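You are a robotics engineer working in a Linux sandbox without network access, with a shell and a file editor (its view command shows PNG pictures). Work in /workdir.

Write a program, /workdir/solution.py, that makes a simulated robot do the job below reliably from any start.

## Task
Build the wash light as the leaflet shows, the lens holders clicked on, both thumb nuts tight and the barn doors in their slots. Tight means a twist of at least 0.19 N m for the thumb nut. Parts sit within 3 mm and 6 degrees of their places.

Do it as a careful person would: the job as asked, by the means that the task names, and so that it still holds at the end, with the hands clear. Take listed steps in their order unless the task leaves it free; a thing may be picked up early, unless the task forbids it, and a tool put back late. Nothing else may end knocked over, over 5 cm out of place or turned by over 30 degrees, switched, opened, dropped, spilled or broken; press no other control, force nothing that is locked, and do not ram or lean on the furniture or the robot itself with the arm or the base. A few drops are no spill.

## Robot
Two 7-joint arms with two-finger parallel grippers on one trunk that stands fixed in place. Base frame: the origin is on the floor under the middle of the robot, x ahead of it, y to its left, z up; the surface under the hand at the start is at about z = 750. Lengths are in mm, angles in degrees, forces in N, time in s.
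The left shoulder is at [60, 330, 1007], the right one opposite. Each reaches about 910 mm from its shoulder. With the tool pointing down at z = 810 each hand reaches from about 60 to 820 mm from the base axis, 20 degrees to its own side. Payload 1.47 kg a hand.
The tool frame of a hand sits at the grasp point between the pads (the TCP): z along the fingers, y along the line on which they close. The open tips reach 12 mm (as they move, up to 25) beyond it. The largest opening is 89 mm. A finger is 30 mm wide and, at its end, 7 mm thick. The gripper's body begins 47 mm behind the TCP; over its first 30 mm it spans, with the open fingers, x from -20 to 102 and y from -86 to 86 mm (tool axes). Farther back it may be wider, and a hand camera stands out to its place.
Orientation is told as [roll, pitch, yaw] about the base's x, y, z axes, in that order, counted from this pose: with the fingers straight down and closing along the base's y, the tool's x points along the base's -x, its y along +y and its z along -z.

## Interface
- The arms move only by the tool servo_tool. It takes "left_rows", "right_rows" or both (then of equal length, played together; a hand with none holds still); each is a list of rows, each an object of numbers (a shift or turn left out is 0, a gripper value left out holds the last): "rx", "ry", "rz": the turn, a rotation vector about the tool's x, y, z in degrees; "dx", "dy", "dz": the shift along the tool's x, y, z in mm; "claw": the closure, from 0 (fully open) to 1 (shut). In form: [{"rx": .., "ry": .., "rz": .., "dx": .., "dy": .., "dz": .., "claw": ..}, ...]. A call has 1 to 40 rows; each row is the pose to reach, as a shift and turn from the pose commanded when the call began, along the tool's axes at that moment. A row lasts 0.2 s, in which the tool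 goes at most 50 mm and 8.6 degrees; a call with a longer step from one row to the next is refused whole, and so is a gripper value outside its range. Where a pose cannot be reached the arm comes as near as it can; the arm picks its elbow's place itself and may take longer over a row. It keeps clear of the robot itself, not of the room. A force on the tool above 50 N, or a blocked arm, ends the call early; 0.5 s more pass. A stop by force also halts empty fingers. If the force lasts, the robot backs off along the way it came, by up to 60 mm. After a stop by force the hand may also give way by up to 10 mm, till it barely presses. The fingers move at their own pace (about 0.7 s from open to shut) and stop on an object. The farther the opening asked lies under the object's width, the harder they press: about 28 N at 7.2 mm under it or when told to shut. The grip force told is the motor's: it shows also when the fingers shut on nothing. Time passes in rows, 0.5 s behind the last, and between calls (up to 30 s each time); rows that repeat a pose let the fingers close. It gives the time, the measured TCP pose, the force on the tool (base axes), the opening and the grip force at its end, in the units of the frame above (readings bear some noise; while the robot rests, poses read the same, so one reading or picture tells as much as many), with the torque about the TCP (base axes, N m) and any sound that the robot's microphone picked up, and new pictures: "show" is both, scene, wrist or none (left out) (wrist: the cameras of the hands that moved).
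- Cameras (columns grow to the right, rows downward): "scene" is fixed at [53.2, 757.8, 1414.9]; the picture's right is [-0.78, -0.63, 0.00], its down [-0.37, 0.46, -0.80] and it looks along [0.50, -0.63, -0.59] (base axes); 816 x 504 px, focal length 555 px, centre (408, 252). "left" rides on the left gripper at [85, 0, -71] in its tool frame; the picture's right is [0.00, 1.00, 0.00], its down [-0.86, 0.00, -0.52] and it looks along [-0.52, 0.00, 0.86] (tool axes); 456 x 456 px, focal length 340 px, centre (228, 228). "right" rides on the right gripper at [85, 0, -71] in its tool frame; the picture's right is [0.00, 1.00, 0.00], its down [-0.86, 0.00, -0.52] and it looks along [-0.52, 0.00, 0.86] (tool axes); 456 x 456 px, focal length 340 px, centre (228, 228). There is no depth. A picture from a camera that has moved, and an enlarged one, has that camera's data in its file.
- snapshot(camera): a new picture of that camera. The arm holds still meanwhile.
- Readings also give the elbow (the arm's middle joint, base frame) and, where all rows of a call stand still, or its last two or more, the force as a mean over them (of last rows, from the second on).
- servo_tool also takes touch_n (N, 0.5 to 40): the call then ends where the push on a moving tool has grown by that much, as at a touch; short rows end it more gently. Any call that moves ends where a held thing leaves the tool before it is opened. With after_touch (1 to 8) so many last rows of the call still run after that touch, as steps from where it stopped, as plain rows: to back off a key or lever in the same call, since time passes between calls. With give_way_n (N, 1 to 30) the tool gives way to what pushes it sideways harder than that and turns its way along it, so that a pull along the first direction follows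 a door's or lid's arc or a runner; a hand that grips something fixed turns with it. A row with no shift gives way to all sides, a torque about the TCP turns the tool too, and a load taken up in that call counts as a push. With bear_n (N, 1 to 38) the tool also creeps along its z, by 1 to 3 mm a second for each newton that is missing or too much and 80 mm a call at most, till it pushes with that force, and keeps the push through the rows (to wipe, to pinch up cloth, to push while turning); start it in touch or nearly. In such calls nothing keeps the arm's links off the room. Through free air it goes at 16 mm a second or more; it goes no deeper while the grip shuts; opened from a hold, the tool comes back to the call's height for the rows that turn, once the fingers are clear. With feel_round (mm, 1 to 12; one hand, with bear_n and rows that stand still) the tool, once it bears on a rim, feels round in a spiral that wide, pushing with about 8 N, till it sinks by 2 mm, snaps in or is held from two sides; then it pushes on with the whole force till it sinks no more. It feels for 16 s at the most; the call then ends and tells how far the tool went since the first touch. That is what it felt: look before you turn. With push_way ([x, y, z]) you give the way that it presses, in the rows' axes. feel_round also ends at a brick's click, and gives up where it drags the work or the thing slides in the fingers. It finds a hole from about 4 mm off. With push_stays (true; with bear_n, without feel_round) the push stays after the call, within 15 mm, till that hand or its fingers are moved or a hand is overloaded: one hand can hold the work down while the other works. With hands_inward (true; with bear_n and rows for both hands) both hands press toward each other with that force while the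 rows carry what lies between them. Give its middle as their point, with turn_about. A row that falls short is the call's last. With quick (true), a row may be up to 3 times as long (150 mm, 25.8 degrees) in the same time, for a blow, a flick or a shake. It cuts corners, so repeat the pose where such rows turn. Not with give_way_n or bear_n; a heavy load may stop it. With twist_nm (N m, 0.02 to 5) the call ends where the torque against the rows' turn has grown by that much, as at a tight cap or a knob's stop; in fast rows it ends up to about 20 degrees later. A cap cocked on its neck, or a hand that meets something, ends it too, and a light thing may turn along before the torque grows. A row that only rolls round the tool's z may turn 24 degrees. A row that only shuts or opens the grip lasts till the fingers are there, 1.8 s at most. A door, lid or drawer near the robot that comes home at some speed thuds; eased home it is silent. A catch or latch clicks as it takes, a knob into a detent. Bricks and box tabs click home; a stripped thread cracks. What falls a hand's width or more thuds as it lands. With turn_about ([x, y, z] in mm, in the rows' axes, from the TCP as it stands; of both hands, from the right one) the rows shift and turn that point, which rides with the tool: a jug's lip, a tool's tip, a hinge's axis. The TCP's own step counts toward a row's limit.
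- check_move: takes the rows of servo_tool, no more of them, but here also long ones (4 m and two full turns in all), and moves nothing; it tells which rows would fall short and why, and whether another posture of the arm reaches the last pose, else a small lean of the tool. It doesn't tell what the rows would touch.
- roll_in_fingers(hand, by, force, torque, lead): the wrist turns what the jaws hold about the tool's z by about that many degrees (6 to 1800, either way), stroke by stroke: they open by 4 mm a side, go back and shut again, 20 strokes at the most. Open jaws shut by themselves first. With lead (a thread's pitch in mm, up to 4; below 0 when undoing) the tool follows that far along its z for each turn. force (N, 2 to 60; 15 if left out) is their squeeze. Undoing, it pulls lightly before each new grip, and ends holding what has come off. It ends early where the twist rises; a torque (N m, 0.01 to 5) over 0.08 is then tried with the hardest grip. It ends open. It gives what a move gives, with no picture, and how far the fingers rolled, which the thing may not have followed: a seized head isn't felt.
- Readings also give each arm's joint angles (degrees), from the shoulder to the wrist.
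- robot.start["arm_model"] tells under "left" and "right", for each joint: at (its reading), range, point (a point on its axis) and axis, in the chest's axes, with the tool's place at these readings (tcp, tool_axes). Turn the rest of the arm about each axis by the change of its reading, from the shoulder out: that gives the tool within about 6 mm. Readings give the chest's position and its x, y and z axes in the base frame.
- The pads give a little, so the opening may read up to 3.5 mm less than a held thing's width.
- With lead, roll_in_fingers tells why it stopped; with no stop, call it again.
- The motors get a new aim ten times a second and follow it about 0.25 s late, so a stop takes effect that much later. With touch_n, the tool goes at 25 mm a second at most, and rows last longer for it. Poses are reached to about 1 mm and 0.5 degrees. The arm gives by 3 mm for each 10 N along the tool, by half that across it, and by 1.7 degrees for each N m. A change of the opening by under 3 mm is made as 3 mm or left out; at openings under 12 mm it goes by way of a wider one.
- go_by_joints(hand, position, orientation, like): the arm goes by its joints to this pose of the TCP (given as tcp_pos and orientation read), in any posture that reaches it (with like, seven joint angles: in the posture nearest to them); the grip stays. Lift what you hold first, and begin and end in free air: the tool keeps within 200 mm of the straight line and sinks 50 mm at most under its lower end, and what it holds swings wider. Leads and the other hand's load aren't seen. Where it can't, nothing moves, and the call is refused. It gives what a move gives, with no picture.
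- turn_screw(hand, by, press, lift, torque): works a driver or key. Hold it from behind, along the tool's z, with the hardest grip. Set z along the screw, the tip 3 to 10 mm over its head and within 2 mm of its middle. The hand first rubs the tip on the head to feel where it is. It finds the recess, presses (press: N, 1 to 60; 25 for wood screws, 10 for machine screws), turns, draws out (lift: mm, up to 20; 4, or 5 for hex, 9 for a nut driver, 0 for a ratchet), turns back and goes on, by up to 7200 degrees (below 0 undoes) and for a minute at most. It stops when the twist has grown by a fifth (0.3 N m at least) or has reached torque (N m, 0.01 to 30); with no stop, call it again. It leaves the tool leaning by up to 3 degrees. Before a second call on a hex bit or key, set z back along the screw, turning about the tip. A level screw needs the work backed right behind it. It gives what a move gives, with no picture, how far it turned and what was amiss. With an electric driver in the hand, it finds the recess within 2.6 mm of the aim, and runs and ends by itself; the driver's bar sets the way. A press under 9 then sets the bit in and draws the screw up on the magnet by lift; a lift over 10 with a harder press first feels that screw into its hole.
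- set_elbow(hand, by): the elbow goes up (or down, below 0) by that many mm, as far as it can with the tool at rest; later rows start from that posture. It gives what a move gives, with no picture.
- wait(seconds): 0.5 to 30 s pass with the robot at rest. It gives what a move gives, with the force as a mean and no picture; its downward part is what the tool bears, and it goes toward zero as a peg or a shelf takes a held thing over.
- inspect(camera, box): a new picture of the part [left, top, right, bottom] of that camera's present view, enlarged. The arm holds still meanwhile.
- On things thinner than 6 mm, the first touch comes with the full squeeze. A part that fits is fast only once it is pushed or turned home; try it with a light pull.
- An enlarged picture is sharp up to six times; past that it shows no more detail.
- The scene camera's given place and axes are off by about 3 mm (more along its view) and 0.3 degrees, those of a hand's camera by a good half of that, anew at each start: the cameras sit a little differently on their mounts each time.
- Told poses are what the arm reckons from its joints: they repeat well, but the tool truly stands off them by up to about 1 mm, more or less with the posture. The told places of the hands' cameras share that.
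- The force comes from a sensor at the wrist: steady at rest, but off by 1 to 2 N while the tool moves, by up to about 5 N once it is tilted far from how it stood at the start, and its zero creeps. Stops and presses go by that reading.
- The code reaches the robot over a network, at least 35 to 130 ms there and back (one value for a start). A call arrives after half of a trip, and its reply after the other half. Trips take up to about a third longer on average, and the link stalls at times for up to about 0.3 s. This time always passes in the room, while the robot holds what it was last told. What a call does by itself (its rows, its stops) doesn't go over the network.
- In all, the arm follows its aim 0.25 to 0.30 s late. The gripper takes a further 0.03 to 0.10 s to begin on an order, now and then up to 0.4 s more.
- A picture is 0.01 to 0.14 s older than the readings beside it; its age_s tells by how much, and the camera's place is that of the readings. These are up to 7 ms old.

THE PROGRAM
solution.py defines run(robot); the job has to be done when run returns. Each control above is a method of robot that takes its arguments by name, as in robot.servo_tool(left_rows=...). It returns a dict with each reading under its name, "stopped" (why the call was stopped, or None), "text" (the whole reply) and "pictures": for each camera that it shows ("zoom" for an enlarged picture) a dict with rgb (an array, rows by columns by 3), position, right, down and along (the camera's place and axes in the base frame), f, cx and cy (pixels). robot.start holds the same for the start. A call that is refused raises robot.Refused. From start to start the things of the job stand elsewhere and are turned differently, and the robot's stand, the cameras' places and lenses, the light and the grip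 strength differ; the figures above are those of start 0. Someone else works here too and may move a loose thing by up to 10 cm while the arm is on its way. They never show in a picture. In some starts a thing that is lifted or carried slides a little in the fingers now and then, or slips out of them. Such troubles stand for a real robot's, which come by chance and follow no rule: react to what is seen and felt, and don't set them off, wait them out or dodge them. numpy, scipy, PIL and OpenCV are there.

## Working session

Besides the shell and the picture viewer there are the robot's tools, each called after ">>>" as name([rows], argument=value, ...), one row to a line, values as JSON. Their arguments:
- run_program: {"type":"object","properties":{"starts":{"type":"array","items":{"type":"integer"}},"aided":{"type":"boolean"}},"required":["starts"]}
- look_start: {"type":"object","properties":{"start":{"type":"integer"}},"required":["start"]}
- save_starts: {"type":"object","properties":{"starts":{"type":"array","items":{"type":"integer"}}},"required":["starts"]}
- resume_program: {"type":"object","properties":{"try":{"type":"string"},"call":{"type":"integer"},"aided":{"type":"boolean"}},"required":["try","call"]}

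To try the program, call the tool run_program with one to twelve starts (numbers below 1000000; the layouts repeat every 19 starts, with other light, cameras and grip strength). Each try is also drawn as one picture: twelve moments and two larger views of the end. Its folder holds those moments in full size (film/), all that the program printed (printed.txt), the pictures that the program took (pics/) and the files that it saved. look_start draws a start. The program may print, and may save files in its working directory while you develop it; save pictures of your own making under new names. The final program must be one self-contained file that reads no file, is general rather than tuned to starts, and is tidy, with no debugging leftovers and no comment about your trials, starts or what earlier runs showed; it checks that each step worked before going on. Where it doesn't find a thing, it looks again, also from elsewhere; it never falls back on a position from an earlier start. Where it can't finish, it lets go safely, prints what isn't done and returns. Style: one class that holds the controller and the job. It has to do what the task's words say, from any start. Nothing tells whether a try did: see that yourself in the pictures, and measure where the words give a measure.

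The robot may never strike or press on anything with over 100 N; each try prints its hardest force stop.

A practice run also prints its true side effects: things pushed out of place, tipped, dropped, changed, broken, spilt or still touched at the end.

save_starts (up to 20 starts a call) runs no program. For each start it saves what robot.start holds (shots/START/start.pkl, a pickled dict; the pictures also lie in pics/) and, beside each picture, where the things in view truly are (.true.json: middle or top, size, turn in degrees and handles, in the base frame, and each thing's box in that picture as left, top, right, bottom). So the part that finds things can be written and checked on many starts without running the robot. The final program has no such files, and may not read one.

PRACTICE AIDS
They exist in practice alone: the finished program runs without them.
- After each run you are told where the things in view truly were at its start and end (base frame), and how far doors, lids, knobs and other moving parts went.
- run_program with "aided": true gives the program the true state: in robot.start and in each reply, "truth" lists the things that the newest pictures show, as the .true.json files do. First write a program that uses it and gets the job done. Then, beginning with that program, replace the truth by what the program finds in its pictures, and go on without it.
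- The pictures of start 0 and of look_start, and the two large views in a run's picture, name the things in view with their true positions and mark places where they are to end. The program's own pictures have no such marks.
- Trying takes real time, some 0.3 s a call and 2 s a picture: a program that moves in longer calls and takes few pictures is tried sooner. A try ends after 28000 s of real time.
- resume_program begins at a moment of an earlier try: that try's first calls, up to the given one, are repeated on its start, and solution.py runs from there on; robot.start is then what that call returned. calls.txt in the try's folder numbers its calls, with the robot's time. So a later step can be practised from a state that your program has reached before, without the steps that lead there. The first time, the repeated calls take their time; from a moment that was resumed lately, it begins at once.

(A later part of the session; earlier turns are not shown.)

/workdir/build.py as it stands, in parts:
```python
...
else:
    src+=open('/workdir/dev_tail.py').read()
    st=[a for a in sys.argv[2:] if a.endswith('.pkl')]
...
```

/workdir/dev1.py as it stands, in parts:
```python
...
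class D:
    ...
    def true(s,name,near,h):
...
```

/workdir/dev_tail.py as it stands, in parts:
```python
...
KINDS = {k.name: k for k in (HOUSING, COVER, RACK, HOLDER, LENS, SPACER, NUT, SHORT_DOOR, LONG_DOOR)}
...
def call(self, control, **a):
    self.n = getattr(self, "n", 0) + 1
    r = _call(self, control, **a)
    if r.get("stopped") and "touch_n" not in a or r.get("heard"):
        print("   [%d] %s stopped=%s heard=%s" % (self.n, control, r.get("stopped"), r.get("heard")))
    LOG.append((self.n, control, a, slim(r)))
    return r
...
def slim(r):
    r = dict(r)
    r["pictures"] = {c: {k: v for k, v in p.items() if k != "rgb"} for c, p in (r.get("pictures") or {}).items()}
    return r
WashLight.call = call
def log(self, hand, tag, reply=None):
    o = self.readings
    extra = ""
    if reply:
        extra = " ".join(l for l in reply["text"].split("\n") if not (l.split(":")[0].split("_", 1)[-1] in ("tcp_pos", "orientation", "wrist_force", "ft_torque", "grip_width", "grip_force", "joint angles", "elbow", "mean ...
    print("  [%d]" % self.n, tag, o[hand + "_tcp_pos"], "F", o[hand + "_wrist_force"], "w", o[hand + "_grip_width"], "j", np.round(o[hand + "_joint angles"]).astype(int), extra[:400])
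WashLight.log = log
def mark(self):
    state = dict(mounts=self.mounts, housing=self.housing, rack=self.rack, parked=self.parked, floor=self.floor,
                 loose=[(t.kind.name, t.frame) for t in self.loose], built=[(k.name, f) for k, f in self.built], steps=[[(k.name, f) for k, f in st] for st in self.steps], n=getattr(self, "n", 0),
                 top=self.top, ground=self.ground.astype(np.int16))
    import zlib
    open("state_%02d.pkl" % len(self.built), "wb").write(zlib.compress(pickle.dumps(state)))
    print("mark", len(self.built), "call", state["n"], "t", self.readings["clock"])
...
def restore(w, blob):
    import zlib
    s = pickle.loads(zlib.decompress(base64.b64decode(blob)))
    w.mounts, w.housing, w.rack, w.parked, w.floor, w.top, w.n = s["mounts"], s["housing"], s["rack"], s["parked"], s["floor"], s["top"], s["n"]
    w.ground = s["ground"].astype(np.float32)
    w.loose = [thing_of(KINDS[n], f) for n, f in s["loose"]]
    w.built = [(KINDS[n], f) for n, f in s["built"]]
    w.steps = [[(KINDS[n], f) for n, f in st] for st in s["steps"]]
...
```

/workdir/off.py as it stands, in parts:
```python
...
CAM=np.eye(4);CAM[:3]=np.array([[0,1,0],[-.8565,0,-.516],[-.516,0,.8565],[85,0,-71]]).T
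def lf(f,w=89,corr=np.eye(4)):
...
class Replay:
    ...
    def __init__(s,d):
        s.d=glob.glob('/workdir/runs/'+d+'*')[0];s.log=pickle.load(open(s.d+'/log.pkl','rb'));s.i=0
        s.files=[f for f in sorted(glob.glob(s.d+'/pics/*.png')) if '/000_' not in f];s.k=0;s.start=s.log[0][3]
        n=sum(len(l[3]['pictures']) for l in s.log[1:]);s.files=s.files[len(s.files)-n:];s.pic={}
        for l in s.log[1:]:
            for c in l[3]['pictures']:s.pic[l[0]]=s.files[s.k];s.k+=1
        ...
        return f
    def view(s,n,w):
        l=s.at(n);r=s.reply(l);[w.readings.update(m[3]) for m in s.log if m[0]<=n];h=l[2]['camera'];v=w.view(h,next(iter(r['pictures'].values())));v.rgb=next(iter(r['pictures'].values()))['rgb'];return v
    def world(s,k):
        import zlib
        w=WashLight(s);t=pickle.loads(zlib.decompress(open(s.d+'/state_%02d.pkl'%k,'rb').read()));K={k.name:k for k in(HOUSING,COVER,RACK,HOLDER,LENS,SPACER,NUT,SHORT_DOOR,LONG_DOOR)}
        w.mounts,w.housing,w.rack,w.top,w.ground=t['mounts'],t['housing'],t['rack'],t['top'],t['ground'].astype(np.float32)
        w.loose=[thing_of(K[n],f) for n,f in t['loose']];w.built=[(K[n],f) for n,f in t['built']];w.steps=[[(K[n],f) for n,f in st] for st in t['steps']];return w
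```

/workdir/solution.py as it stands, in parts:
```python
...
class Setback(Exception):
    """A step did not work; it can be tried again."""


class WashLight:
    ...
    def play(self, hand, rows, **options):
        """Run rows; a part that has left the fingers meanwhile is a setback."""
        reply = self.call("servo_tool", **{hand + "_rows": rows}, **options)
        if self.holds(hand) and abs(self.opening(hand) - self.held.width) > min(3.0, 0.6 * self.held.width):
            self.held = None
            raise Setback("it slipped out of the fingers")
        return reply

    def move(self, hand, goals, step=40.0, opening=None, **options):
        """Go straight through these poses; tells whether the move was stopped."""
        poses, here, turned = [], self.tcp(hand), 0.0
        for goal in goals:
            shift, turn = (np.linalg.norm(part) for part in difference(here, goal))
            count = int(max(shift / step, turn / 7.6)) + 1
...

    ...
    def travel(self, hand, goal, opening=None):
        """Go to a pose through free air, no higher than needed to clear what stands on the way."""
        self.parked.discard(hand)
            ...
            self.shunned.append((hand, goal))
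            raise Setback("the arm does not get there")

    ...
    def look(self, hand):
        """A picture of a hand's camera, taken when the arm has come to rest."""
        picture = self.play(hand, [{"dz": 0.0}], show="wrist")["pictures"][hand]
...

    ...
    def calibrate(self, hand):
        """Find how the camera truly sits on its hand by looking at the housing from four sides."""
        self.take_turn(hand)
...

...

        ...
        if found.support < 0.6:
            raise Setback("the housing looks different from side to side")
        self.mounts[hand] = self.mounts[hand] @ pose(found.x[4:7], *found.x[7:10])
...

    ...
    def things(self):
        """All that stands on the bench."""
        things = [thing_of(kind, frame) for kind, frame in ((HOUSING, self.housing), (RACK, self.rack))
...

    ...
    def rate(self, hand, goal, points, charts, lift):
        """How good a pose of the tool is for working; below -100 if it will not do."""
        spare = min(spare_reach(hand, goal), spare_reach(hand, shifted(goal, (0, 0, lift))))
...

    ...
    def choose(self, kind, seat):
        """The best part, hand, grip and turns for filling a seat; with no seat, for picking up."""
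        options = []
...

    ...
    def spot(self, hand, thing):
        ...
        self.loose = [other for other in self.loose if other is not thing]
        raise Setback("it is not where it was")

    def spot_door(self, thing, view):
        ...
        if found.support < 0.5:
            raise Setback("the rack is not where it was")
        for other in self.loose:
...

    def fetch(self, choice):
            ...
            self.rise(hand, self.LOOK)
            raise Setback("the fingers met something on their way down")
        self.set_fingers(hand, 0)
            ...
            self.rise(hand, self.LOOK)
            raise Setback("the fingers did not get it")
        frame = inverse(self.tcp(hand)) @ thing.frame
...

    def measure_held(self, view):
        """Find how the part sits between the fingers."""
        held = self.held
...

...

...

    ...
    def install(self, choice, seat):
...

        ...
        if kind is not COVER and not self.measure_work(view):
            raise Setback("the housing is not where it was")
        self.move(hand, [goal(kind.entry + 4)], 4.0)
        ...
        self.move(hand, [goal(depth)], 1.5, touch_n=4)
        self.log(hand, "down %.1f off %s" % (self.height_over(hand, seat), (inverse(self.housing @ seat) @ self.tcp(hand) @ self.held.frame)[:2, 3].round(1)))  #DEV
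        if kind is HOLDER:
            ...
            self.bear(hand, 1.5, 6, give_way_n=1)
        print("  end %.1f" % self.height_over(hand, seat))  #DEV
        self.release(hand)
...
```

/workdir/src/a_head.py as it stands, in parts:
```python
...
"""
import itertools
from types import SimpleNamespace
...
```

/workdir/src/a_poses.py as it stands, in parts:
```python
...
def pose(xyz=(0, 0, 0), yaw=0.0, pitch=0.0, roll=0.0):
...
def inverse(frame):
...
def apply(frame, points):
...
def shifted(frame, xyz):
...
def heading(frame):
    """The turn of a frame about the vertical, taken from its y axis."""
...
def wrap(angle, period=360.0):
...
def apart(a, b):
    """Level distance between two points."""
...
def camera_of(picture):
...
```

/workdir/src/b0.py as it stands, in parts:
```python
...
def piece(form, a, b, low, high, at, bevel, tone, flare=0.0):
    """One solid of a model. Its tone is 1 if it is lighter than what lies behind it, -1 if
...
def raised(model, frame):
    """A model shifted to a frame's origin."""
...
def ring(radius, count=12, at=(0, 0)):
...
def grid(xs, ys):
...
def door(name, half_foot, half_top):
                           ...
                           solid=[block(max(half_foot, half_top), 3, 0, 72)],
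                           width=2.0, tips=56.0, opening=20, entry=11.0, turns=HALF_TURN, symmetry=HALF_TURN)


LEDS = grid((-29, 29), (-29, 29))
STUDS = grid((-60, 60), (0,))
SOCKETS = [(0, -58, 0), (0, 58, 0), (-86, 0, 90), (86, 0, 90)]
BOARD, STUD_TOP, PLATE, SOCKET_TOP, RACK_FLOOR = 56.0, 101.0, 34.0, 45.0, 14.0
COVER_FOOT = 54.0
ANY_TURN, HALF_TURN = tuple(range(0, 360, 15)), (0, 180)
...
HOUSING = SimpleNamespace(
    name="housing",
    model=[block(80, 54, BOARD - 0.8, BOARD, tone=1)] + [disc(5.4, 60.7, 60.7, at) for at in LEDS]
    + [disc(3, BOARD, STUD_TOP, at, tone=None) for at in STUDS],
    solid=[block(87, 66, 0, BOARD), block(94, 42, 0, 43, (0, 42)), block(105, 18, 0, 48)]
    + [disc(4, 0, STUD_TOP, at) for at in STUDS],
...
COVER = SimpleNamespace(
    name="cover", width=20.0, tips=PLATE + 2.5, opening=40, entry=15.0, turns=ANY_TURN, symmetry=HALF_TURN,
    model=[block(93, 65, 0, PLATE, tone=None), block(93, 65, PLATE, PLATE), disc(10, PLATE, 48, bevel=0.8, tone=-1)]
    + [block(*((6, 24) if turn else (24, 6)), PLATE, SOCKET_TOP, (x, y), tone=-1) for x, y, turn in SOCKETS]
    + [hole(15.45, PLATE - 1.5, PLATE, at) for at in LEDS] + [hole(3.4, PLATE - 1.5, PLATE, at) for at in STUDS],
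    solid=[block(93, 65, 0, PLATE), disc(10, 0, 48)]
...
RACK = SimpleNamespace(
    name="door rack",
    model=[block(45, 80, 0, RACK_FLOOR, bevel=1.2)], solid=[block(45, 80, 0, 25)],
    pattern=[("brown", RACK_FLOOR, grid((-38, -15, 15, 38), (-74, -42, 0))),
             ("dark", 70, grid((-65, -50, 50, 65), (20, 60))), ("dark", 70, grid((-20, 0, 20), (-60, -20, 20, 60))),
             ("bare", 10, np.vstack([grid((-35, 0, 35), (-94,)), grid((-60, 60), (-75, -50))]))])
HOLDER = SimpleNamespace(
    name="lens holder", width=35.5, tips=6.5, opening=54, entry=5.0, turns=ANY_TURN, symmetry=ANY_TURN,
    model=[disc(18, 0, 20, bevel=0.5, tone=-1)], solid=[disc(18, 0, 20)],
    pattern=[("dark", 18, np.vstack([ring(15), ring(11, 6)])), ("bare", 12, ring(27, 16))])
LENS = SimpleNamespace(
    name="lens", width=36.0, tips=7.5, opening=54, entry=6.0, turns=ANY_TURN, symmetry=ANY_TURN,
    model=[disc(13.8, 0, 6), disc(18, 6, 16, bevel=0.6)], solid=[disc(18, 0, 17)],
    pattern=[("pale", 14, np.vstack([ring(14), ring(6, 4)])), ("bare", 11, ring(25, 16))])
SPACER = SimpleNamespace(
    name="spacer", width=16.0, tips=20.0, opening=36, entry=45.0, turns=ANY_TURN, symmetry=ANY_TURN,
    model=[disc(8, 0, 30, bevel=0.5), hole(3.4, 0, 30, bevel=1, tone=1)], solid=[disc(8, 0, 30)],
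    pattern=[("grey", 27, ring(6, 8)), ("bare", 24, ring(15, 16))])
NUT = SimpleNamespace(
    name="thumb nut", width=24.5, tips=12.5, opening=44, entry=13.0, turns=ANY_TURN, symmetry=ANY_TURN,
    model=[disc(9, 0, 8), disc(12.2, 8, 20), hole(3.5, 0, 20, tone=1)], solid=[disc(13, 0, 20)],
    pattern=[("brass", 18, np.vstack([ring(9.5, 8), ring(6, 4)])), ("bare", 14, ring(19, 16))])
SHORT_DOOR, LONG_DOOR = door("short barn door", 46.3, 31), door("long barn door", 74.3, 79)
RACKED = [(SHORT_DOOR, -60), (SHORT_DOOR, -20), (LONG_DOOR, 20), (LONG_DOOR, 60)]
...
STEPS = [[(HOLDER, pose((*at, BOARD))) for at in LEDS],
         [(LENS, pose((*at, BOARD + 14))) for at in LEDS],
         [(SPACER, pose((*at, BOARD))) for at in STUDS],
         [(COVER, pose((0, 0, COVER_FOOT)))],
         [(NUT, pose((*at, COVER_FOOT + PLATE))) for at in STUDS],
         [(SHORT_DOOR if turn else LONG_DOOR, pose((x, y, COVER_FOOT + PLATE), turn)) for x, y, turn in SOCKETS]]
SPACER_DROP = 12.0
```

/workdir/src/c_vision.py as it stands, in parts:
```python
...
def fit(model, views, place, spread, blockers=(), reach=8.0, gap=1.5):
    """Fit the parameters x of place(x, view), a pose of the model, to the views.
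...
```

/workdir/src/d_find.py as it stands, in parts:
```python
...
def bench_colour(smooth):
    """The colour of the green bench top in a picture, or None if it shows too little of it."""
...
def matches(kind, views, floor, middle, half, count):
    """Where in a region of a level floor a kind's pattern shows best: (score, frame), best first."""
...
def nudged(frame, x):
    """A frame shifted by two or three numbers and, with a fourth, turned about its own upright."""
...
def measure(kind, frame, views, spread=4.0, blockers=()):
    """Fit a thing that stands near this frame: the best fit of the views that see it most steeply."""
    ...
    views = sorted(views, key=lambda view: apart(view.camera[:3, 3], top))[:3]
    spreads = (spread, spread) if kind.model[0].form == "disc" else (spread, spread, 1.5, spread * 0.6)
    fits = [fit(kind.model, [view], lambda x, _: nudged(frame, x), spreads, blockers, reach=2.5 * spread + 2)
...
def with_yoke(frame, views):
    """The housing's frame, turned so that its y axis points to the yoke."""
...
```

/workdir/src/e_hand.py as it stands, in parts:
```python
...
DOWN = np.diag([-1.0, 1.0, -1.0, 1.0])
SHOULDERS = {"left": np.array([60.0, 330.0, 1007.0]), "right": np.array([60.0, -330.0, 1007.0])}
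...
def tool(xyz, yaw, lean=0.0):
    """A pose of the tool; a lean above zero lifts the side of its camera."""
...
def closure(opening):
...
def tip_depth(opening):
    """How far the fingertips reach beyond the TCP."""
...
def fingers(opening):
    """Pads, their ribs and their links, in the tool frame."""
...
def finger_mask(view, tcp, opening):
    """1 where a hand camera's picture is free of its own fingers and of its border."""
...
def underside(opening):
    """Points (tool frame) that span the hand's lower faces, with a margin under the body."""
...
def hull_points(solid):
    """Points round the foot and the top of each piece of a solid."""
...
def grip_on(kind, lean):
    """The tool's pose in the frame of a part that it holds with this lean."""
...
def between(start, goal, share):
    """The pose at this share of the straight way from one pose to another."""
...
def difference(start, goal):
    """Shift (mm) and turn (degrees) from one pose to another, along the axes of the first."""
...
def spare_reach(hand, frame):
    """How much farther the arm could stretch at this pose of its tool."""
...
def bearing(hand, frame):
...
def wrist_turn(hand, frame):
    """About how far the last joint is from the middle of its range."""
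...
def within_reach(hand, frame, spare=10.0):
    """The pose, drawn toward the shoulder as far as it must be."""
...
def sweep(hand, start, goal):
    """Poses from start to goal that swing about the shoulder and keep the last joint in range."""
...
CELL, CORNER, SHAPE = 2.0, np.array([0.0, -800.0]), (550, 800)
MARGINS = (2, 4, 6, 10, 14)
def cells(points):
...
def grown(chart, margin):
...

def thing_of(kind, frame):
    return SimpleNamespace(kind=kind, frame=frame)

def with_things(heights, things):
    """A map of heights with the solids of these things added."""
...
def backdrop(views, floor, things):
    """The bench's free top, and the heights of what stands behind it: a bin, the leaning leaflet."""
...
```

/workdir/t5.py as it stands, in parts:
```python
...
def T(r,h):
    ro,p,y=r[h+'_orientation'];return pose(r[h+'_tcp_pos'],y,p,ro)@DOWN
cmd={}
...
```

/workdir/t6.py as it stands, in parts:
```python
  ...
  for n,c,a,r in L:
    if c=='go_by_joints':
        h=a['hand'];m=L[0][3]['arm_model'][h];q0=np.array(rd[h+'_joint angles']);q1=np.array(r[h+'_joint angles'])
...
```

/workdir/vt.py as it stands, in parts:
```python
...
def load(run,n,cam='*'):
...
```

```bash
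cd /workdir; python3 - <<'E'
import pickle
L=pickle.load(open('runs/014_start19/log.pkl','rb'))
for n,c,a,r in L[225:246]:
    print(n,c,'truth' in r,[t['name'][-6:] for t in r.get('truth',[])], list(r['pictures']))
print(L[244][3].get('truth'))
E
ls runs/014_start19/pics | wc -l; ls runs/014_start19/pics | tail -5; ls -la --time-style=full-iso runs/014_start19/ | head -30
```

```text
225 servo_tool True ['ousing', 'd lens', 'd lens', 'd lens', 'd lens', ' cover', 'spacer', 'spacer', 'n door', 'n door', 'n door', 'n door', 'holder', 'holder', 'holder', 'holder'] []
226 servo_tool True ['ousing', 'd lens', 'd lens', 'd lens', 'd lens', ' cover', 'spacer', 'spacer', 'n door', 'n door', 'n door', 'n door', 'holder', 'holder', 'holder', 'holder'] []
227 servo_tool True ['ousing', 'd lens', 'd lens', 'd lens', 'd lens', ' cover', 'spacer', 'spacer', 'n door', 'n door', 'n door', 'n door', 'holder', 'holder', 'holder', 'holder'] []
228 servo_tool True ['ousing', 'd lens', 'd lens', 'd lens', 'd lens', ' cover', 'spacer', 'spacer', 'n door', 'n door', 'n door', 'n door', 'holder', 'holder', 'holder', 'holder'] ['left']
229 servo_tool True ['ousing', 'd lens', 'd lens', 'd lens', 'd lens', ' cover', 'spacer', 'spacer', 'n door', 'n door', 'n door', 'n door', 'holder', 'holder', 'holder', 'holder'] []
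230 servo_tool True ['ousing', 'd lens', 'd lens', 'd lens', 'd lens', ' cover', 'spacer', 'spacer', 'n door', 'n door', 'n door', 'n door', 'holder', 'holder', 'holder', 'holder'] []
231 servo_tool True ['ousing', 'd lens', 'd lens', 'd lens', 'd lens', ' cover', 'spacer', 'spacer', 'n door', 'n door', 'n door', 'n door', 'holder', 'holder', 'holder', 'holder'] ['left']
232 servo_tool True ['ousing', 'd lens', 'd lens', 'd lens', 'd lens', ' cover', 'spacer', 'spacer', 'n door', 'n door', 'n door', 'n door', 'holder', 'holder', 'holder', 'holder'] []
233 servo_tool True ['ousing', 'd lens', 'd lens', 'd lens', 'd lens', ' cover', 'spacer', 'spacer', 'n door', 'n door', 'n door', 'n door', 'holder', 'holder', 'holder', 'holder'] []
234 servo_tool True ['ousing', 'd lens', 'd lens', 'd lens', 'd lens', ' cover', 'spacer', 'spacer', 'n door', 'n door', 'n door', 'n door', 'holder', 'holder', 'holder', 'holder'] []
235 servo_tool True ['ousing', 'd lens', 'd lens', 'd lens', 'd lens', ' cover', 'spacer', 'spacer', 'n door', 'n door', 'n door', 'n door', 'holder', 'holder', 'holder', 'holder'] ['left']
236 servo_tool True ['ousing', 'd lens', 'd lens', 'd lens', 'd lens', ' cover', 'spacer', 'spacer', 'n door', 'n door', 'n door', 'n door', 'holder', 'holder', 'holder', 'holder'] []
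237 servo_tool True ['ousing', 'd lens', 'd lens', 'd lens', 'd lens', ' cover', 'spacer', 'spacer', 'n door', 'n door', 'n door', 'n door', 'holder', 'holder', 'holder', 'holder'] ['left']
238 servo_tool True ['ousing', 'd lens', 'd lens', 'd lens', 'd lens', ' cover', 'spacer', 'spacer', 'n door', 'n door', 'n door', 'n door', 'holder', 'holder', 'holder', 'holder'] []
239 servo_tool True ['ousing', 'd lens', 'd lens', 'd lens', 'd lens', ' cover', 'spacer', 'spacer', 'n door', 'n door', 'n door', 'n door', 'holder', 'holder', 'holder', 'holder'] []
240 roll_in_fingers True ['ousing', 'd lens', 'd lens', 'd lens', 'd lens', ' cover', 'spacer', 'spacer', 'n door', 'n door', 'n door', 'n door', 'holder', 'holder', 'holder', 'holder'] []
241 roll_in_fingers True ['ousing', 'd lens', 'd lens', 'd lens', 'd lens', ' cover', 'spacer', 'spacer', 'n door', 'n door', 'n door', 'n door', 'holder', 'holder', 'holder', 'holder'] []
242 roll_in_fingers True ['ousing', 'd lens', 'd lens', 'd lens', 'd lens', ' cover', 'spacer', 'spacer', 'n door', 'n door', 'n door', 'n door', 'holder', 'holder', 'holder', 'holder'] []
243 servo_tool True ['ousing', 'd lens', 'd lens', 'd lens', 'd lens', ' cover', 'spacer', 'spacer', 'n door', 'n door', 'n door', 'n door', 'holder', 'holder', 'holder', 'holder'] []
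244 servo_tool True ['ousing', 'd lens', 'd lens', 'd lens', 'd lens', ' cover', 'spacer', 'spacer', 'n door', 'n door', 'n door', 'n door', 'holder', 'holder', 'holder', 'holder'] []
245 servo_tool True ['ousing', 'd lens', 'd lens', 'd lens', 'd lens', ' cover', 'spacer', 'spacer', 'n door', 'n door', 'n door', 'n door', 'holder', 'holder', 'holder', 'holder'] ['left']
[{'name': 'wash light housing', 'centre': [483.0, 92.0, 800.0], 'size': [209.0, 150.0, 101.0], 'yaw': -85.0, 'tilt': 0, 'foot_top_z': [750.0, 851.0]}, {'name': 'frosted lens', 'centre': [446.0, 60.0, 827.0], 'size': [36.0, 36.0, 17.0], 'yaw': -90.0, 'tilt': 0, 'foot_top_z': [818.0, 835.0]}, {'name': 'frosted lens', 'centre': [504.0, 65.0, 827.0], 'size': [36.0, 36.0, 17.0], 'yaw': -43.0, 'tilt': 0, 'foot_top_z': [818.0, 835.0]}, {'name': 'frosted lens', 'centre': [498.0, 123.0, 827.0], 'size': [36.0, 36.0, 17.0], 'yaw': -118.0, 'tilt': 0, 'foot_top_z': [818.0, 835.0]}, {'name': 'frosted lens', 'centre': [441.0, 118.0, 827.0], 'size': [36.0, 36.0, 17.0], 'yaw': -19.0, 'tilt': 0, 'foot_top_z': [818.0, 835.0]}, {'name': 'front cover', 'centre': [472.0, 91.0, 829.0], 'size': [186.0, 130.0, 48.0], 'yaw': 95.0, 'tilt': 0, 'foot_top_z': [805.0, 853.0]}, {'name': 'cover spacer', 'centre': [477.0, 31.0, 821.0], 'size': [16.0, 16.0, 30.0], 'yaw': 85.0, 'tilt': 0, 'foot_top_z': [806.0, 836.0]}, {'name': 'cover spacer', 'centre': [467.0, 151.0, 821.0], 'size': [16.0, 16.0, 30.0], 'yaw': -177.0, 'tilt': 0, 'foot_top_z': [806.0, 836.0]}, {'name': 'long barn door', 'centre': [685.0, -187.0, 800.0], 'size': [158.0, 5.0, 72.0], 'yaw': -68.0, 'tilt': 2, 'foot_top_z': [764.0, 836.0]}, {'name': 'long barn door', 'centre': [648.0, -202.0, 800.0], 'size': [158.0, 5.0, 72.0], 'yaw': -68.0, 'tilt': 2, 'foot_top_z': [764.0, 836.0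]}, {'name': 'short barn door', 'centre': [610.0, -217.0, 800.0], 'size': [92.0, 5.0, 72.0], 'yaw': -68.0, 'tilt': 0, 'foot_top_z': [764.0, 836.0]}, {'name': 'short barn door', 'centre': [573.0, -232.0, 800.0], 'size': [92.0, 5.0, 72.0], 'yaw': -68.0, 'tilt': 0, 'foot_top_z': [764.0, 836.0]}, {'name': 'lens holder', 'centre': [504.0, 65.0, 816.0], 'size': [36.0, 36.0, 20.0], 'yaw': 8.0, 'tilt': 0, 'foot_top_z': [806.0, 826.0]}, {'name': 'lens holder', 'centre': [446.0, 60.0, 816.0], 'size': [36.0, 36.0, 20.0], 'yaw': 167.0, 'tilt': 0, 'foot_top_z': [806.0, 826.0]}, {'name': 'lens holder', 'centre': [498.0, 123.0, 816.0], 'size': [36.0, 36.0, 20.0], 'yaw': 139.0, 'tilt': 0, 'foot_top_z': [806.0, 826.0]}, {'name': 'lens holder', 'centre': [441.0, 118.0, 816.0], 'size': [36.0, 36.0, 20.0], 'yaw': -148.0, 'tilt': 0, 'foot_top_z': [806.0, 826.0]}]
180
367_right.png
370_right.json
370_right.png
377_right.json
377_right.png
total 3464
drwxr-xr-x  4 agent agent    4096 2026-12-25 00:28:52.302014909 +0000 .
drwxr-xr-x 33 agent agent    4096 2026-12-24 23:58:08.077937122 +0000 ..
-rw-r--r--  1 agent agent    7415 1970-01-01 00:00:00.000000000 +0000 calls.txt
drwxr-xr-x  2 agent agent    4096 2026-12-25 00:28:52.270014907 +0000 film
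-rw-r--r--  1 agent agent 1392697 1970-01-01 00:00:00.000000000 +0000 film.png
-rw-r--r--  1 agent agent 1624797 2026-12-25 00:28:12.154013215 +0000 log.pkl
drwxr-xr-x  2 agent agent   12288 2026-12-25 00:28:12.051211985 +0000 pics
-rw-r--r--  1 agent agent   15021 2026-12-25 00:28:12.138013215 +0000 printed.txt
-rw-r--r--  1 agent agent   56643 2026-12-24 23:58:03.486096519 +0000 solution.py
-rw-r--r--  1 agent agent   22000 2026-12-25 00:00:18.165942609 +0000 state_00.pkl
-rw-r--r--  1 agent agent   21985 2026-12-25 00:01:01.953944456 +0000 state_01.pkl
-rw-r--r--  1 agent agent   21946 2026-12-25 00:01:45.313946285 +0000 state_02.pkl
-rw-r--r--  1 agent agent   21934 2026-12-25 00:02:36.037948425 +0000 state_03.pkl
-rw-r--r--  1 agent agent   21901 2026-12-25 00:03:38.965951079 +0000 state_04.pkl
-rw-r--r--  1 agent agent   21870 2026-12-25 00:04:29.477953209 +0000 state_05.pkl
-rw-r--r--  1 agent agent   21844 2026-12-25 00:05:10.581954943 +0000 state_06.pkl
-rw-r--r--  1 agent agent   21807 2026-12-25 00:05:50.969956646 +0000 state_07.pkl
-rw-r--r--  1 agent agent   21781 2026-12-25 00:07:20.401960419 +0000 state_08.pkl
-rw-r--r--  1 agent agent   21748 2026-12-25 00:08:13.361962652 +0000 state_09.pkl
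-rw-r--r--  1 agent agent   21718 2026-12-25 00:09:00.877964656 +0000 state_10.pkl
-rw-r--r--  1 agent agent   21650 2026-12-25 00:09:45.801966551 +0000 state_11.pkl
-rw-r--r--  1 agent agent   21617 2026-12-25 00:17:16.893985578 +0000 state_12.pkl
-rw-r--r--  1 agent agent   21580 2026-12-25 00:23:47.522002054 +0000 state_13.pkl
-rw-r--r--  1 agent agent   21566 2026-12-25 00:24:46.906004558 +0000 state_14.pkl
-rw-r--r--  1 agent agent   21537 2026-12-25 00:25:39.526006778 +0000 state_15.pkl
-rw-r--r--  1 agent agent   21515 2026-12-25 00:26:54.634009946 +0000 state_16.pkl
```

```bash
cd /workdir; cat t3.py; ls shots/5 shots/5/pics; python3 - <<'E'
import json,glob,numpy as np
for k in range(19):
    T=[]
    for f in glob.glob(f'shots/{k}/pics/*.true.json'):
        d=json.load(open(f));d=d if isinstance(d,list) else d.get('things',d)
        T+=d
    seen={}
    for t in T:
        c=t.get('centre') or t.get('middle');seen[(t['name'],round(c[0]/10),round(c[1]/10))]=(t['name'],c,t.get('yaw',t.get('turn')))
    h=[v for v in seen.values() if 'housing' in v[0]];d=[v for v in seen.values() if 'barn' in v[0]]
    print(k,len(seen),h[:1],[(v[0][:1],v[1][:2],round(np.hypot(v[1][0]-60,v[1][1]+330))) for v in d if 'long' in v[0]],d[0][2] if d else None)
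E
```

```text
exec(open('off.py').read())
for d in sorted(glob.glob('runs/00[89]_*')):
    V=[lf(f) for f in sorted(glob.glob(d+'/pics/*.png')) if 'scene' not in f];t0=time.time()
    w=WashLight(SimpleNamespace(start=pickle.load(open('shots/0/start.pkl','rb'))))
    w.housing=with_yoke(w.find_one(HOUSING,V),V)
    import io,contextlib
    with contextlib.redirect_stdout(io.StringIO()):w.take_stock(V)
    s=d[-2:]+' n=%d '%len(w.loose)
    for kind,seat in sum(STEPS,[]):
        c=w.choose(kind,w.housing@seat)
        if c is None:
            c=w.choose(kind,None);s+=' RELAY' if c else ' NONE'
        if c:
            s+=' %s%s'%(c.hand[0],c.lean or '');w.loose=[t for t in w.loose if t is not c.thing]
        w.built.append((kind,seat))
    print(s,round(time.time()-t0,1))
shots/5:
pics
start.pkl

shots/5/pics:
000_left.json
000_left.png
000_left.true.json
000_right.json
000_right.png
000_right.true.json
000_scene.json
000_scene.png
000_scene.true.json
0 16 [('wash light housing', [483.0, 92.0, 800.0], -85.0)] [('l', [685.0, -186.0], 641), ('l', [648.0, -202.0], 602)] -68.0
1 16 [('wash light housing', [421.0, 57.0, 800.0], -87.0)] [('l', [567.0, -247.0], 514), ('l', [527.0, -245.0], 475)] -93.0
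2 16 [('wash light housing', [630.0, 64.0, 800.0], -88.0)] [('l', [677.0, -244.0], 623), ('l', [638.0, -253.0], 583)] -77.0
3 16 [('wash light housing', [561.0, 84.0, 800.0], -93.0)] [('l', [643.0, -249.0], 589), ('l', [606.0, -235.0], 554)] -110.0
4 16 [('wash light housing', [493.0, 179.0, 800.0], 26.0)] [('l', [613.0, -192.0], 570), ('l', [573.0, -195.0], 530)] -86.0
5 16 [('wash light housing', [673.0, -137.0, 800.0], -15.0)] [('l', [787.0, -371.0], 728), ('l', [752.0, -353.0], 692)] -117.0
6 16 [('wash light housing', [638.0, 39.0, 800.0], 60.0)] [('l', [633.0, -195.0], 589), ('l', [598.0, -214.0], 550)] -62.0
7 16 [('wash light housing', [575.0, 153.0, 800.0], -179.0)] [('l', [653.0, -134.0], 625), ('l', [614.0, -146.0], 584)] -73.0
8 16 [('wash light housing', [565.0, -62.0, 800.0], 90.0)] [('l', [639.0, -291.0], 580), ('l', [599.0, -291.0], 540)] -89.0
9 16 [('wash light housing', [504.0, 18.0, 800.0], -86.0)] [('l', [697.0, -317.0], 637), ('l', [658.0, -315.0], 598)] -94.0
10 16 [('wash light housing', [462.0, 6.0, 800.0], -89.0)] [('l', [644.0, -288.0], 586), ('l', [604.0, -282.0], 546)] -98.0
11 16 [('wash light housing', [632.0, -5.0, 800.0], -178.0)] [('l', [687.0, -237.0], 634), ('l', [647.0, -241.0], 594)] -86.0
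12 16 [('wash light housing', [558.0, 46.0, 800.0], -90.0)] [('l', [543.0, -231.0], 493), ('l', [506.0, -217.0], 460)] -111.0
13 16 [('wash light housing', [441.0, -62.0, 800.0], -180.0)] [('l', [521.0, -240.0], 470), ('l', [481.0, -240.0], 431)] -90.0
14 16 [('wash light housing', [645.0, 96.0, 800.0], -96.0)] [('l', [721.0, -240.0], 667), ('l', [681.0, -240.0], 627)] -90.0
15 16 [('wash light housing', [653.0, 100.0, 800.0], 108.0)] [('l', [715.0, -166.0], 675), ('l', [675.0, -167.0], 636)] -87.0
16 16 [('wash light housing', [428.0, -40.0, 800.0], 87.0)] [('l', [582.0, -376.0], 524), ('l', [542.0, -380.0], 485)] -85.0
17 16 [('wash light housing', [456.0, 72.0, 800.0], -95.0)] [('l', [717.0, -197.0], 670), ('l', [677.0, -196.0], 631)] -90.0
18 16 [('wash light housing', [465.0, -92.0, 800.0], -11.0)] [('l', [615.0, -304.0], 556), ('l', [576.0, -301.0], 517)] -95.0
```

```bash
cd /workdir; python3 - <<'E'
p='src/b0.py';s=open(p).read()
s=s.replace("COVER_FOOT = 54.0","COVER_FOOT = 55.0").replace("pose((*at, BOARD + 14))","pose((*at, BOARD + 12.5))").replace("width=36.0, tips=7.5","width=36.0, tips=8.8")
s=s.replace('name="thumb nut", width=24.5, tips=12.5','name="thumb nut", width=25.3, tips=10.0')
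s=s.replace("SPACER_DROP = 12.0","SPACER_DROP, THREAD = 12.0, 4.5")
s=s.replace('''LEDS = grid(''','''def is_door(kind):
    return kind is SHORT_DOOR or kind is LONG_DOOR


LEDS = grid(''')
open(p,'w').write(s)
p='src/d_find.py';s=open(p).read()
s=s.replace("(spread, spread, 1.5, spread * 0.6)","(spread, spread, 0.4, spread * 0.6)")
open(p,'w').write(s)
E
cat > src/f_robot.py <<'E'


# ---------------------------------------------------------------- the controller and the job

class Setback(Exception):
    """A step did not work; it can be tried again."""


class WashLight:
    SURVEY = ((300, 160, 1100, 10, 0), (560, 170, 1100, 10, 0), (700, 230, 1090, 165, 20),
              (600, 360, 1100, 60, 0), (330, 330, 1100, 70, 0))
    BENCH = (530, 50), (380, 620)
    LEANS = (0, 8, -8, 16, -16, 24, 32)
    LOOK = 65.0
    TORQUE = 0.28
    PATIENCE = 8

    def __init__(self, robot):
        self.robot, self.readings = robot, dict(robot.start)
        self.mounts = {hand: inverse(self.tcp(hand)) @ camera_of(robot.start["pictures"][hand]) for hand in SIDES}
        self.bench = {hand: np.array([80.0, 118.0, 102.0]) for hand in SIDES}
        self.floor = 750.0
        self.top, self.ground = None, np.full(SHAPE, self.floor, np.float32)
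        self.housing = self.rack = self.held = self.strayed = None
        self.loose, self.built, self.shunned, self.mistaken, self.slack, self.sounds = [], [], [], [], [], []
        self.steps = [list(step) for step in STEPS]
        self.parked = set()

    # ------------------------------------------------------------ readings and moves

    def call(self, control, **arguments):
        try:
            reply = getattr(self.robot, control)(**arguments)
        except self.robot.Refused as refusal:
            raise Setback(f"a move was refused: {refusal}") from refusal
        self.readings.update(reply)
        self.sounds += [sound for sound in ("snap", "click", "pop", "crack") if sound in str(reply.get("heard"))]
        return reply

    def tcp(self, hand):
        roll, pitch, yaw = self.readings[hand + "_orientation"]
        return pose(self.readings[hand + "_tcp_pos"], yaw, pitch, roll) @ DOWN

    def opening(self, hand):
        return self.readings[hand + "_grip_width"]

    def holds(self, hand):
        return self.held is not None and self.held.hand == hand

    def play(self, hand, rows, **options):
        """Run rows; a part that has left the fingers meanwhile is a setback."""
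        reply = self.call("servo_tool", **{hand + "_rows": rows}, **options)
        if self.holds(hand) and (abs(self.opening(hand) - self.held.width) > min(3.0, 0.6 * self.held.width)):
            self.strayed, self.held = thing_of(self.held.kind, self.tcp(hand) @ self.held.frame), None
            raise Setback("it slipped out of the fingers")
        return reply

    def move(self, hand, goals, step=40.0, opening=None, **options):
        """Go straight through these poses; tells whether the move was stopped."""
        poses, here, turned = [], self.tcp(hand), 0.0
        for goal in goals:
            shift, turn = (np.linalg.norm(part) for part in difference(here, goal))
            count = int(max(shift / step, turn / 7.6)) + 1
            poses += [between(here, goal, (i + 1) / count) for i in range(count)]
            here, turned = goal, turned + turn
        size = 20 if turned > 150 else 40
        grip = {} if opening is None else {"claw": closure(opening)}
        for first in range(0, len(poses), size):
            if first and np.linalg.norm(difference(self.tcp(hand), poses[first - 1])[0]) > 8:
                return True
            rows = [dict(zip(("dx", "dy", "dz", "rx", "ry", "rz"), map(float, np.r_[difference(self.tcp(hand), goal)])),
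                         **grip) for goal in poses[first:first + size]]
            if self.play(hand, rows, **options)["stopped"]:
                return True
        return False

    def rise(self, hand, by, step=30.0):
        path = [within_reach(hand, shifted(self.tcp(hand), (0, 0, by * share)), 2) for share in (0.4, 1)]
        self.move(hand, path, step)

    def set_fingers(self, hand, opening):
        return self.call("servo_tool", **{hand + "_rows": [{"claw": closure(opening)}]})

    def bear(self, hand, force, rows, **options):
        """Push straight down with this force for so many rows."""
        down = [float(value) for value in -self.tcp(hand)[2, :3]]
        reply = self.play(hand, [{"dz": 0.0}] * rows, bear_n=force, push_way=down, **options)
        self.log(hand, "bear %s %s" % (force, options), reply)  #DEV
        return reply

    def ease(self, hand):
        """Take the push off, so that the arm does not spring when the fingers open."""
        if self.readings[hand + "_wrist_force"][2] > 4:
            self.bear(hand, 1.5, 6, give_way_n=1)

    def release(self, hand):
        self.ease(hand)
        width, self.held = self.held.width, None
        self.set_fingers(hand, width + 8)
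        self.rise(hand, 45, 9.0)

    def travel(self, hand, goal, opening=None):
        """Go to a pose through free air, no higher than needed to clear what stands on the way."""
        self.park(next(other for other in SIDES if other != hand))
        self.parked.discard(hand)
        self.swing(hand, goal, opening)

    def swing(self, hand, goal, opening=None):
        if not self.holds(hand):
            self.straighten(hand, 55)
        path = sweep(hand, self.tcp(hand), goal)
        points = underside(self.opening(hand))
        if opening is not None:
            points = np.vstack([points, underside(opening)])
        if self.holds(hand):
            points = np.vstack([points, apply(self.held.frame, np.vstack(hull_points(self.held.kind.solid)))])
        heights = grown(self.heights(), 24)
        needed = [frame[2, 3] + 14 + np.max(heights[cells(placed)] - placed[:, 2])
                  for frame in path for placed in [apply(frame, points)]]
        needed = ndimage.maximum_filter1d(np.maximum(needed, [frame[2, 3] for frame in path]), 3)
        needed = np.minimum(np.maximum.accumulate(needed), np.maximum.accumulate(needed[::-1])[::-1])
        path = [within_reach(hand, shifted(frame, (0, 0, z - frame[2, 3]))) for frame, z in zip(path, needed)]
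        stopped = self.move(hand, [path[0], *path, path[-1], goal], 30.0 if self.holds(hand) else 40.0, opening)
        if not stopped and self.at(hand, goal, 12.0) and not self.at(hand, goal, 2.0):
            self.move(hand, [goal])
        if stopped or not self.at(hand, goal, 4.0):
            self.shunned.append((hand, goal))
            self.straighten(hand, 20)
            raise Setback("the arm does not get there")

    def at(self, hand, goal, tolerance):
        shift, turn = difference(self.tcp(hand), goal)
        return np.linalg.norm(shift) < tolerance and np.linalg.norm(turn) < tolerance / 2

    def straighten(self, hand, twist):
        """If the arm is twisted by more than this, bring its elbow back over the line to the hand."""
        joints, side = self.readings[hand + "_joint angles"], SIDES[hand]
        if abs(joints[2]) < twist:
            return
        lack = self.floor + 240 + 60 * self.holds(hand) - self.tcp(hand)[2, 3]
        if lack > 0:
            self.rise(hand, lack, 40.0)
        here = self.tcp(hand)
        like = [-side * bearing(hand, here), 10, 0, joints[3], 0, 70, side * wrist_turn(hand, here)]
        with contextlib.suppress(Setback):
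            self.call("go_by_joints", hand=hand, position=list(self.readings[hand + "_tcp_pos"]),
                      orientation=list(self.readings[hand + "_orientation"]), like=[float(angle) for angle in like])

    def park(self, hand):
        if hand not in self.parked:
            self.swing(hand, tool((290, 560 * SIDES[hand], 1040), 110 * SIDES[hand]))
            self.straighten(hand, 30)
            self.parked.add(hand)

    # ------------------------------------------------------------ looking

    def look(self, hand):
        """A picture of a hand's camera, taken when the arm has come to rest."""
        picture = self.play(hand, [{"dz": 0.0}], show="wrist")["pictures"][hand]
        smooth = cv2.GaussianBlur(np.asarray(picture["rgb"], np.float32), (0, 0), 0.6)
        bench = bench_colour(smooth)
        self.bench[hand] = self.bench[hand] if bench is None else bench
        view = SimpleNamespace(hand=hand, tcp=self.tcp(hand), camera=self.tcp(hand) @ self.mounts[hand],
                               f=picture["f"], centre=np.array([picture["cx"], picture["cy"]]), smooth=smooth,
                               bench=self.bench[hand], colours=None)
        view.open = finger_mask(view, view.tcp, self.opening(hand))
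        return view

    def look_from(self, hand, goal):
        self.travel(hand, goal, 89)
        return self.look(hand)

    def lookouts(self):
        """Hands and poses whose pictures cover the whole bench."""
        return [(hand, tool((x, side * y, z), side * yaw, lean))
                for hand, side in SIDES.items() for x, y, z, yaw, lean in self.SURVEY]

    def lookouts_over(self, spot, height, turns, hand=None):
        """A hand and poses from which it sees a spot from several sides."""
        hand = hand or max(SIDES, key=lambda name: 60 * (name not in self.parked) - apart(spot, SHOULDERS[name]))
        over = within_reach(hand, tool((spot[0], spot[1], self.floor + height), 0), 25)
        turns = sorted(turns, key=lambda turn: -turn * wrist_turn(hand, self.tcp(hand)))
        return [(hand, tool(over[:3, 3], bearing(hand, over) + 180 + turn)) for turn in turns]

    def calibrate(self, hand):
        """Find how the camera truly sits on its hand by looking at the housing from four sides."""
        lookouts = self.lookouts_over(self.housing[:3, 3], BOARD + 130, (-140, -50, 40, 130), hand)
        views = [self.look_from(*lookout) for lookout in lookouts]
        housing = self.find_big(HOUSING, views, self.housing[:3, 3], (130, 130))
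        if housing is None:
            raise Setback("the housing is not where it was")

        def place(x, view):
            return view.camera @ inverse(view.camera @ pose(x[4:7], *x[7:10])) @ nudged(housing, x[:4])

        found = fit(HOUSING.model, views, place, (3, 3, 0.4, 1, 2.2, 2.2, 2.2, 0.17, 0.17, 0.17), gap=2.5)
        print("calib", hand, found.x.round(2), round(found.support, 2))  #DEV
        if found.support < 0.7:
            raise Setback("the housing looks different from side to side")
        self.mounts[hand] = self.mounts[hand] @ pose(found.x[4:7], *found.x[7:10])
        self.housing = nudged(housing, found.x[:4])
        return views

    def find_big(self, kind, views, middle, half, height=0.0):
        """The frame of the housing, the cover or the rack, or None."""
        for _, frame in matches(kind, views, self.floor + height, middle, half, 3):
            doors = [(thing.kind.model, frame @ inverse(self.rack) @ thing.frame) for thing in self.on(kind)
                     if kind is RACK]
            found = measure(kind, frame, views, blockers=doors)
            if found.support > 0.55:
                return shifted(found.frame, (0, 0, -found.x[2]))
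        return None

    def find_small(self, kind, views, middle, half):
        """Note the parts of a kind that stand free on the bench and are not known yet."""
        heights = with_things(self.ground, self.things())
        found = []
        for score, frame in matches(kind, views, self.floor, middle, half, 10):
            if (score > 0.35 and heights[cells(frame[:3, 3])] < self.floor + 5
                    and not any(thing.kind is kind and apart(thing.frame[:3, 3], frame[:3, 3]) < 8
                                for thing in self.mistaken)):
                fitted = measure(kind, frame, views)
                if fitted.support > 0.45 and score + fitted.support > 1.05:
                    found.append((score + fitted.support, fitted.frame))
        found.sort(key=lambda match: -match[0])
        self.loose += [thing_of(kind, frame) for _, frame in found[:self.unseen(kind)]]

    def find(self, kind, views, middle, half):
        """Look for a thing in these pictures and note it; tells whether it was found."""
        if kind is HOUSING:
            covered = any(part is COVER for part, _ in self.built)
            frame = self.find_big(COVER if covered else HOUSING, views, middle, half, COVER_FOOT * covered)
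            if frame is not None:
                frame = frame @ pose((0, 0, -COVER_FOOT * covered))
                self.shift(HOUSING, frame @ pose(yaw=180 * (abs(wrap(heading(frame) - heading(self.housing))) > 90)))
            return frame is not None
        if kind is RACK:
            frame = self.find_big(RACK, views, middle, half)
            if frame is not None:
                self.shift(RACK, frame)
            return frame is not None
        if kind is COVER:
            frame = self.find_big(COVER, views, middle, half)
            self.loose += [] if frame is None else [thing_of(COVER, frame)]
        elif not is_door(kind):
            self.find_small(kind, views, middle, half)
        return not self.unseen(kind)

    def search(self, kind, spot):
        """Look for a thing round the spot where it was last, then over the whole bench."""
        views = []
        print("  search", kind.name, np.round(spot))  #DEV
        for lookout in self.lookouts_over(spot, 290, (-120, 0, 120)) + self.lookouts():
            views.append(self.look_from(*lookout))
            if self.find(kind, views, *((spot, (170, 170)) if len(views) < 3 else self.BENCH)):
                return
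        self.mistaken = []
        raise Setback(f"the {kind.name} is not to be seen")

    def take_stock(self):
        """Find the housing, set the cameras right on it, and find all the parts."""
        views = [self.look_from(*lookout) for lookout in self.lookouts()]
        self.housing = self.find_big(HOUSING, views, *self.BENCH)
        if self.housing is None:
            raise Setback("the housing is not to be seen")
        close = [view for hand in reversed(SIDES) for view in self.calibrate(hand)]
        for view in views + close:
            view.camera = view.tcp @ self.mounts[view.hand]
        self.housing = with_yoke(self.housing, close)
        self.rack = pose()
        self.loose = [thing_of(door, pose((0, y, RACK_FLOOR)), RACK) for door, y in RACKED]
        if not self.find(RACK, views, *self.BENCH):
            self.search(RACK, self.housing[:3, 3])
        self.find(COVER, views, *self.BENCH)
        self.top, self.ground = backdrop(views, self.floor, self.things())
        for kind in (HOLDER, LENS, SPACER, NUT):
            self.find(kind, views, *self.BENCH)
        print("stock", [(t.kind.name[-6:], *t.frame[:2, 3].round().astype(int).tolist()) for t in self.loose])  #DEV

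    # ------------------------------------------------------------ what is known of the bench

    def unseen(self, kind):
        """How many parts of a kind are still wanted and not found."""
        return (sum(wanted is kind for step in self.steps for wanted, _ in step)
                - sum(thing.kind is kind for thing in self.loose))

    def on(self, base):
        return [thing for thing in self.loose if thing.base is base]

    def shift(self, base, frame):
        """Note that the housing or the rack stands at this frame, with what is on it."""
        change = frame @ inverse(self.rack if base is RACK else self.housing)
        for thing in self.on(base):
            thing.frame = change @ thing.frame
        self.rack, self.housing = (frame, self.housing) if base is RACK else (self.rack, frame)

    def forget(self, thing):
        self.loose = [other for other in self.loose if other is not thing]

    def things(self):
        """All that stands on the bench."""
        things = [thing_of(kind, frame) for kind, frame in ((HOUSING, self.housing), (RACK, self.rack))
                  if frame is not None]
        return things + self.loose + [thing_of(kind, self.housing @ seat) for kind, seat in self.built]

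    def heights(self, without=None):
        return with_things(self.ground, [thing for thing in self.things() if thing is not without])

    def charts(self, without=None):
        heights = self.heights(without)
        return [grown(heights, margin) for margin in MARGINS]

    # ------------------------------------------------------------ choosing how to hold a part

    def rate(self, hand, goal, points, charts, lift):
        """How good a pose of the tool is for working; below -100 if it will not do."""
        spare = min(spare_reach(hand, goal), spare_reach(hand, shifted(goal, (0, 0, lift))))
        turn, radius = abs(wrist_turn(hand, goal)), apart(goal[:3, 3], SHOULDERS[hand])
        if spare < 7 or turn > 155:
            return -1000.0
        placed = apply(goal, points)
        index = cells(placed)
        room = sum(bool(np.all(placed[:, 2] > chart[index])) for chart in charts)
        shunned = sum(name == hand and apart(frame[:3, 3], goal[:3, 3]) < 30
                      and abs(wrap(heading(frame) - heading(goal))) < 50 for name, frame in self.shunned)
        if room == 0:
            return -1000.0
        return (3 * np.sqrt(room) - max(0, 40 - spare) / 15 - max(0, 300 - radius) / 25
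                - max(0, turn - 120) / 25 - 5 * shunned)

    def put_poses(self, hand, kind, seat, grip, charts):
        """For each turn of the grip about the seat's upright, how good the tool's pose is."""
        points, rated = underside(kind.width + 8), {}
        inward = self.housing[:2, 3] - seat[:2, 3]
        for turn in kind.turns:
            goal = seat @ pose((0, 0, kind.stop), turn) @ grip
            sight = goal[:2, 0] @ inward / max(np.linalg.norm(inward), 20)
            rated[turn] = self.rate(hand, goal, points, charts, kind.entry - kind.stop + 25) + 1.2 * sight
        return rated

    def choose(self, kind, seat):
        """The best part, hand, grip and turns for filling a seat; with no seat, for picking up."""
        options, puts, seat_charts = [], {}, self.charts()
        things = [thing for thing in self.loose if thing.kind is kind]
        for thing in [thing for thing in things if thing.base is HOUSING] or things:
            charts, points = self.charts(thing), underside(kind.opening)
            for hand, lean in itertools.product(SIDES, self.LEANS):
                grip = grip_on(kind, lean)
                if (hand, lean) not in puts:
                    puts[hand, lean] = (dict.fromkeys(kind.turns, 0.0) if seat is None
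                                        else self.put_poses(hand, kind, seat, grip, seat_charts))
                for turn in kind.turns:
                    put = max(((turn + more) % 360 for more in kind.symmetry), key=puts[hand, lean].get)
                    goal = thing.frame @ pose(yaw=turn) @ grip
                    score = (self.rate(hand, goal, points, charts, self.LOOK) + puts[hand, lean][put]
                             - abs(lean) / 5 - 0.5 * (hand in self.parked)
                             - abs(wrap(heading(goal) - heading(self.tcp(hand)))) / 400)
                    if score > -100:
                        options.append(SimpleNamespace(score=score, thing=thing, hand=hand, grip=grip, lean=lean,
                                                       turn=turn, put=put))
        return max(options, key=lambda option: option.score, default=None)

    def free_place(self, hand):
        """A clear place on the bench for the held part, if possible one that both hands reach."""
        kind, grip = self.held.kind, inverse(self.held.frame)
        room = CELL * ndimage.distance_transform_edt(self.top & (self.heights() < self.floor + 1))
        size = max(np.hypot(piece.a, piece.b * (piece.form == "block")) for piece in kind.solid)
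        charts, points, options = self.charts(), underside(kind.opening), []
        for x, y in grid(range(260, 760, 20), range(-500, 501, 20)):
            if room[cells((x, y))] > size + 12:
                spare = min(spare_reach(name, tool((x, y, self.floor + 100), 0)) for name in SIDES)
                options.append((min(room[cells((x, y))] - size, 45) + min(spare, 50) / 2
                                - apart((x, y), self.housing[:3, 3]) / 20, x, y))
        for _, x, y in sorted(options, reverse=True):
            rated = {turn: self.rate(hand, pose((x, y, self.floor), turn) @ grip, points, charts, 45)
                     for turn in ANY_TURN}
            if max(rated.values()) > 0:
                return pose((x, y, self.floor), max(rated, key=rated.get))
        raise Setback("there is no room to put it down")

E
cat > src/g_job.py <<'E'
    # ------------------------------------------------------------ measuring from close by

    def measure_rack(self, view):
        doors = [(thing.kind.model, thing.frame) for thing in self.on(RACK)]
        found = measure(RACK, self.rack, [view], 2.0, doors)
        print("  rack", found.x.round(1), round(found.support, 2), found.count)  #DEV
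        if found.support < 0.6 or found.count < 30:
            self.strayed = thing_of(RACK, self.rack)
            raise Setback("the rack is not where it was")
        self.shift(RACK, shifted(found.frame, (0, 0, self.floor - found.frame[2, 3])))

    def measure_work(self, view, spread=2.0):
        """Fit the housing with what is built on it."""
        model, screens = list(HOUSING.model), [(thing.kind.model, thing.frame) for thing in self.on(HOUSING)]
        for kind, seat in self.built:
            if kind is COVER:
                model, screens = raised(COVER.model, seat), []
            elif kind is HOLDER:
                model += raised(HOLDER.model, seat)
            else:
                screens.append((kind.model, self.housing @ seat))
        if self.holds(view.hand):
            screens.append((self.held.kind.model, view.tcp @ self.held.frame))
        level = shifted(self.housing, (0, 0, self.floor - self.housing[2, 3]))
        found = fit(model, [view], lambda x, _: nudged(level, x), (spread, spread, 0.7, spread / 2), screens,
                    reach=2.5 * spread + 2)
        print("  work", found.x.round(2), round(found.support, 2), found.count, found.error.round(2))  #DEV
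        if found.support < 0.62 or found.count < 40:
            self.strayed = thing_of(HOUSING, self.housing)
            raise Setback("the housing is not where it was")
        self.shift(HOUSING, found.frame)

    def measure_loose(self, view, thing):
        """Measure a part that waits to be picked up."""
        if thing.base is RACK:
            return self.measure_rack(view)
        if is_door(thing.kind):
            return self.measure_work(view)
        found = measure(thing.kind, thing.frame, [view], 3.0)
        print("  spot", found.x.round(1), round(found.support, 2), found.count)  #DEV
        if found.support < 0.62 or found.count < 20:
            self.forget(thing)
            self.mistaken.append(thing)
            self.strayed = thing
            raise Setback("it is not where it was")
        thing.frame = found.frame

    def measure_held(self, view):
        """Find how the part sits between the fingers."""
        held = self.held
        if is_door(held.kind):
            return
        pivot = pose((0, 0, tip_depth(held.width) - 5))

        def place(x, _):
            return view.tcp @ pivot @ pose(x[:3], x[5], x[3], x[4]) @ inverse(pivot) @ held.frame

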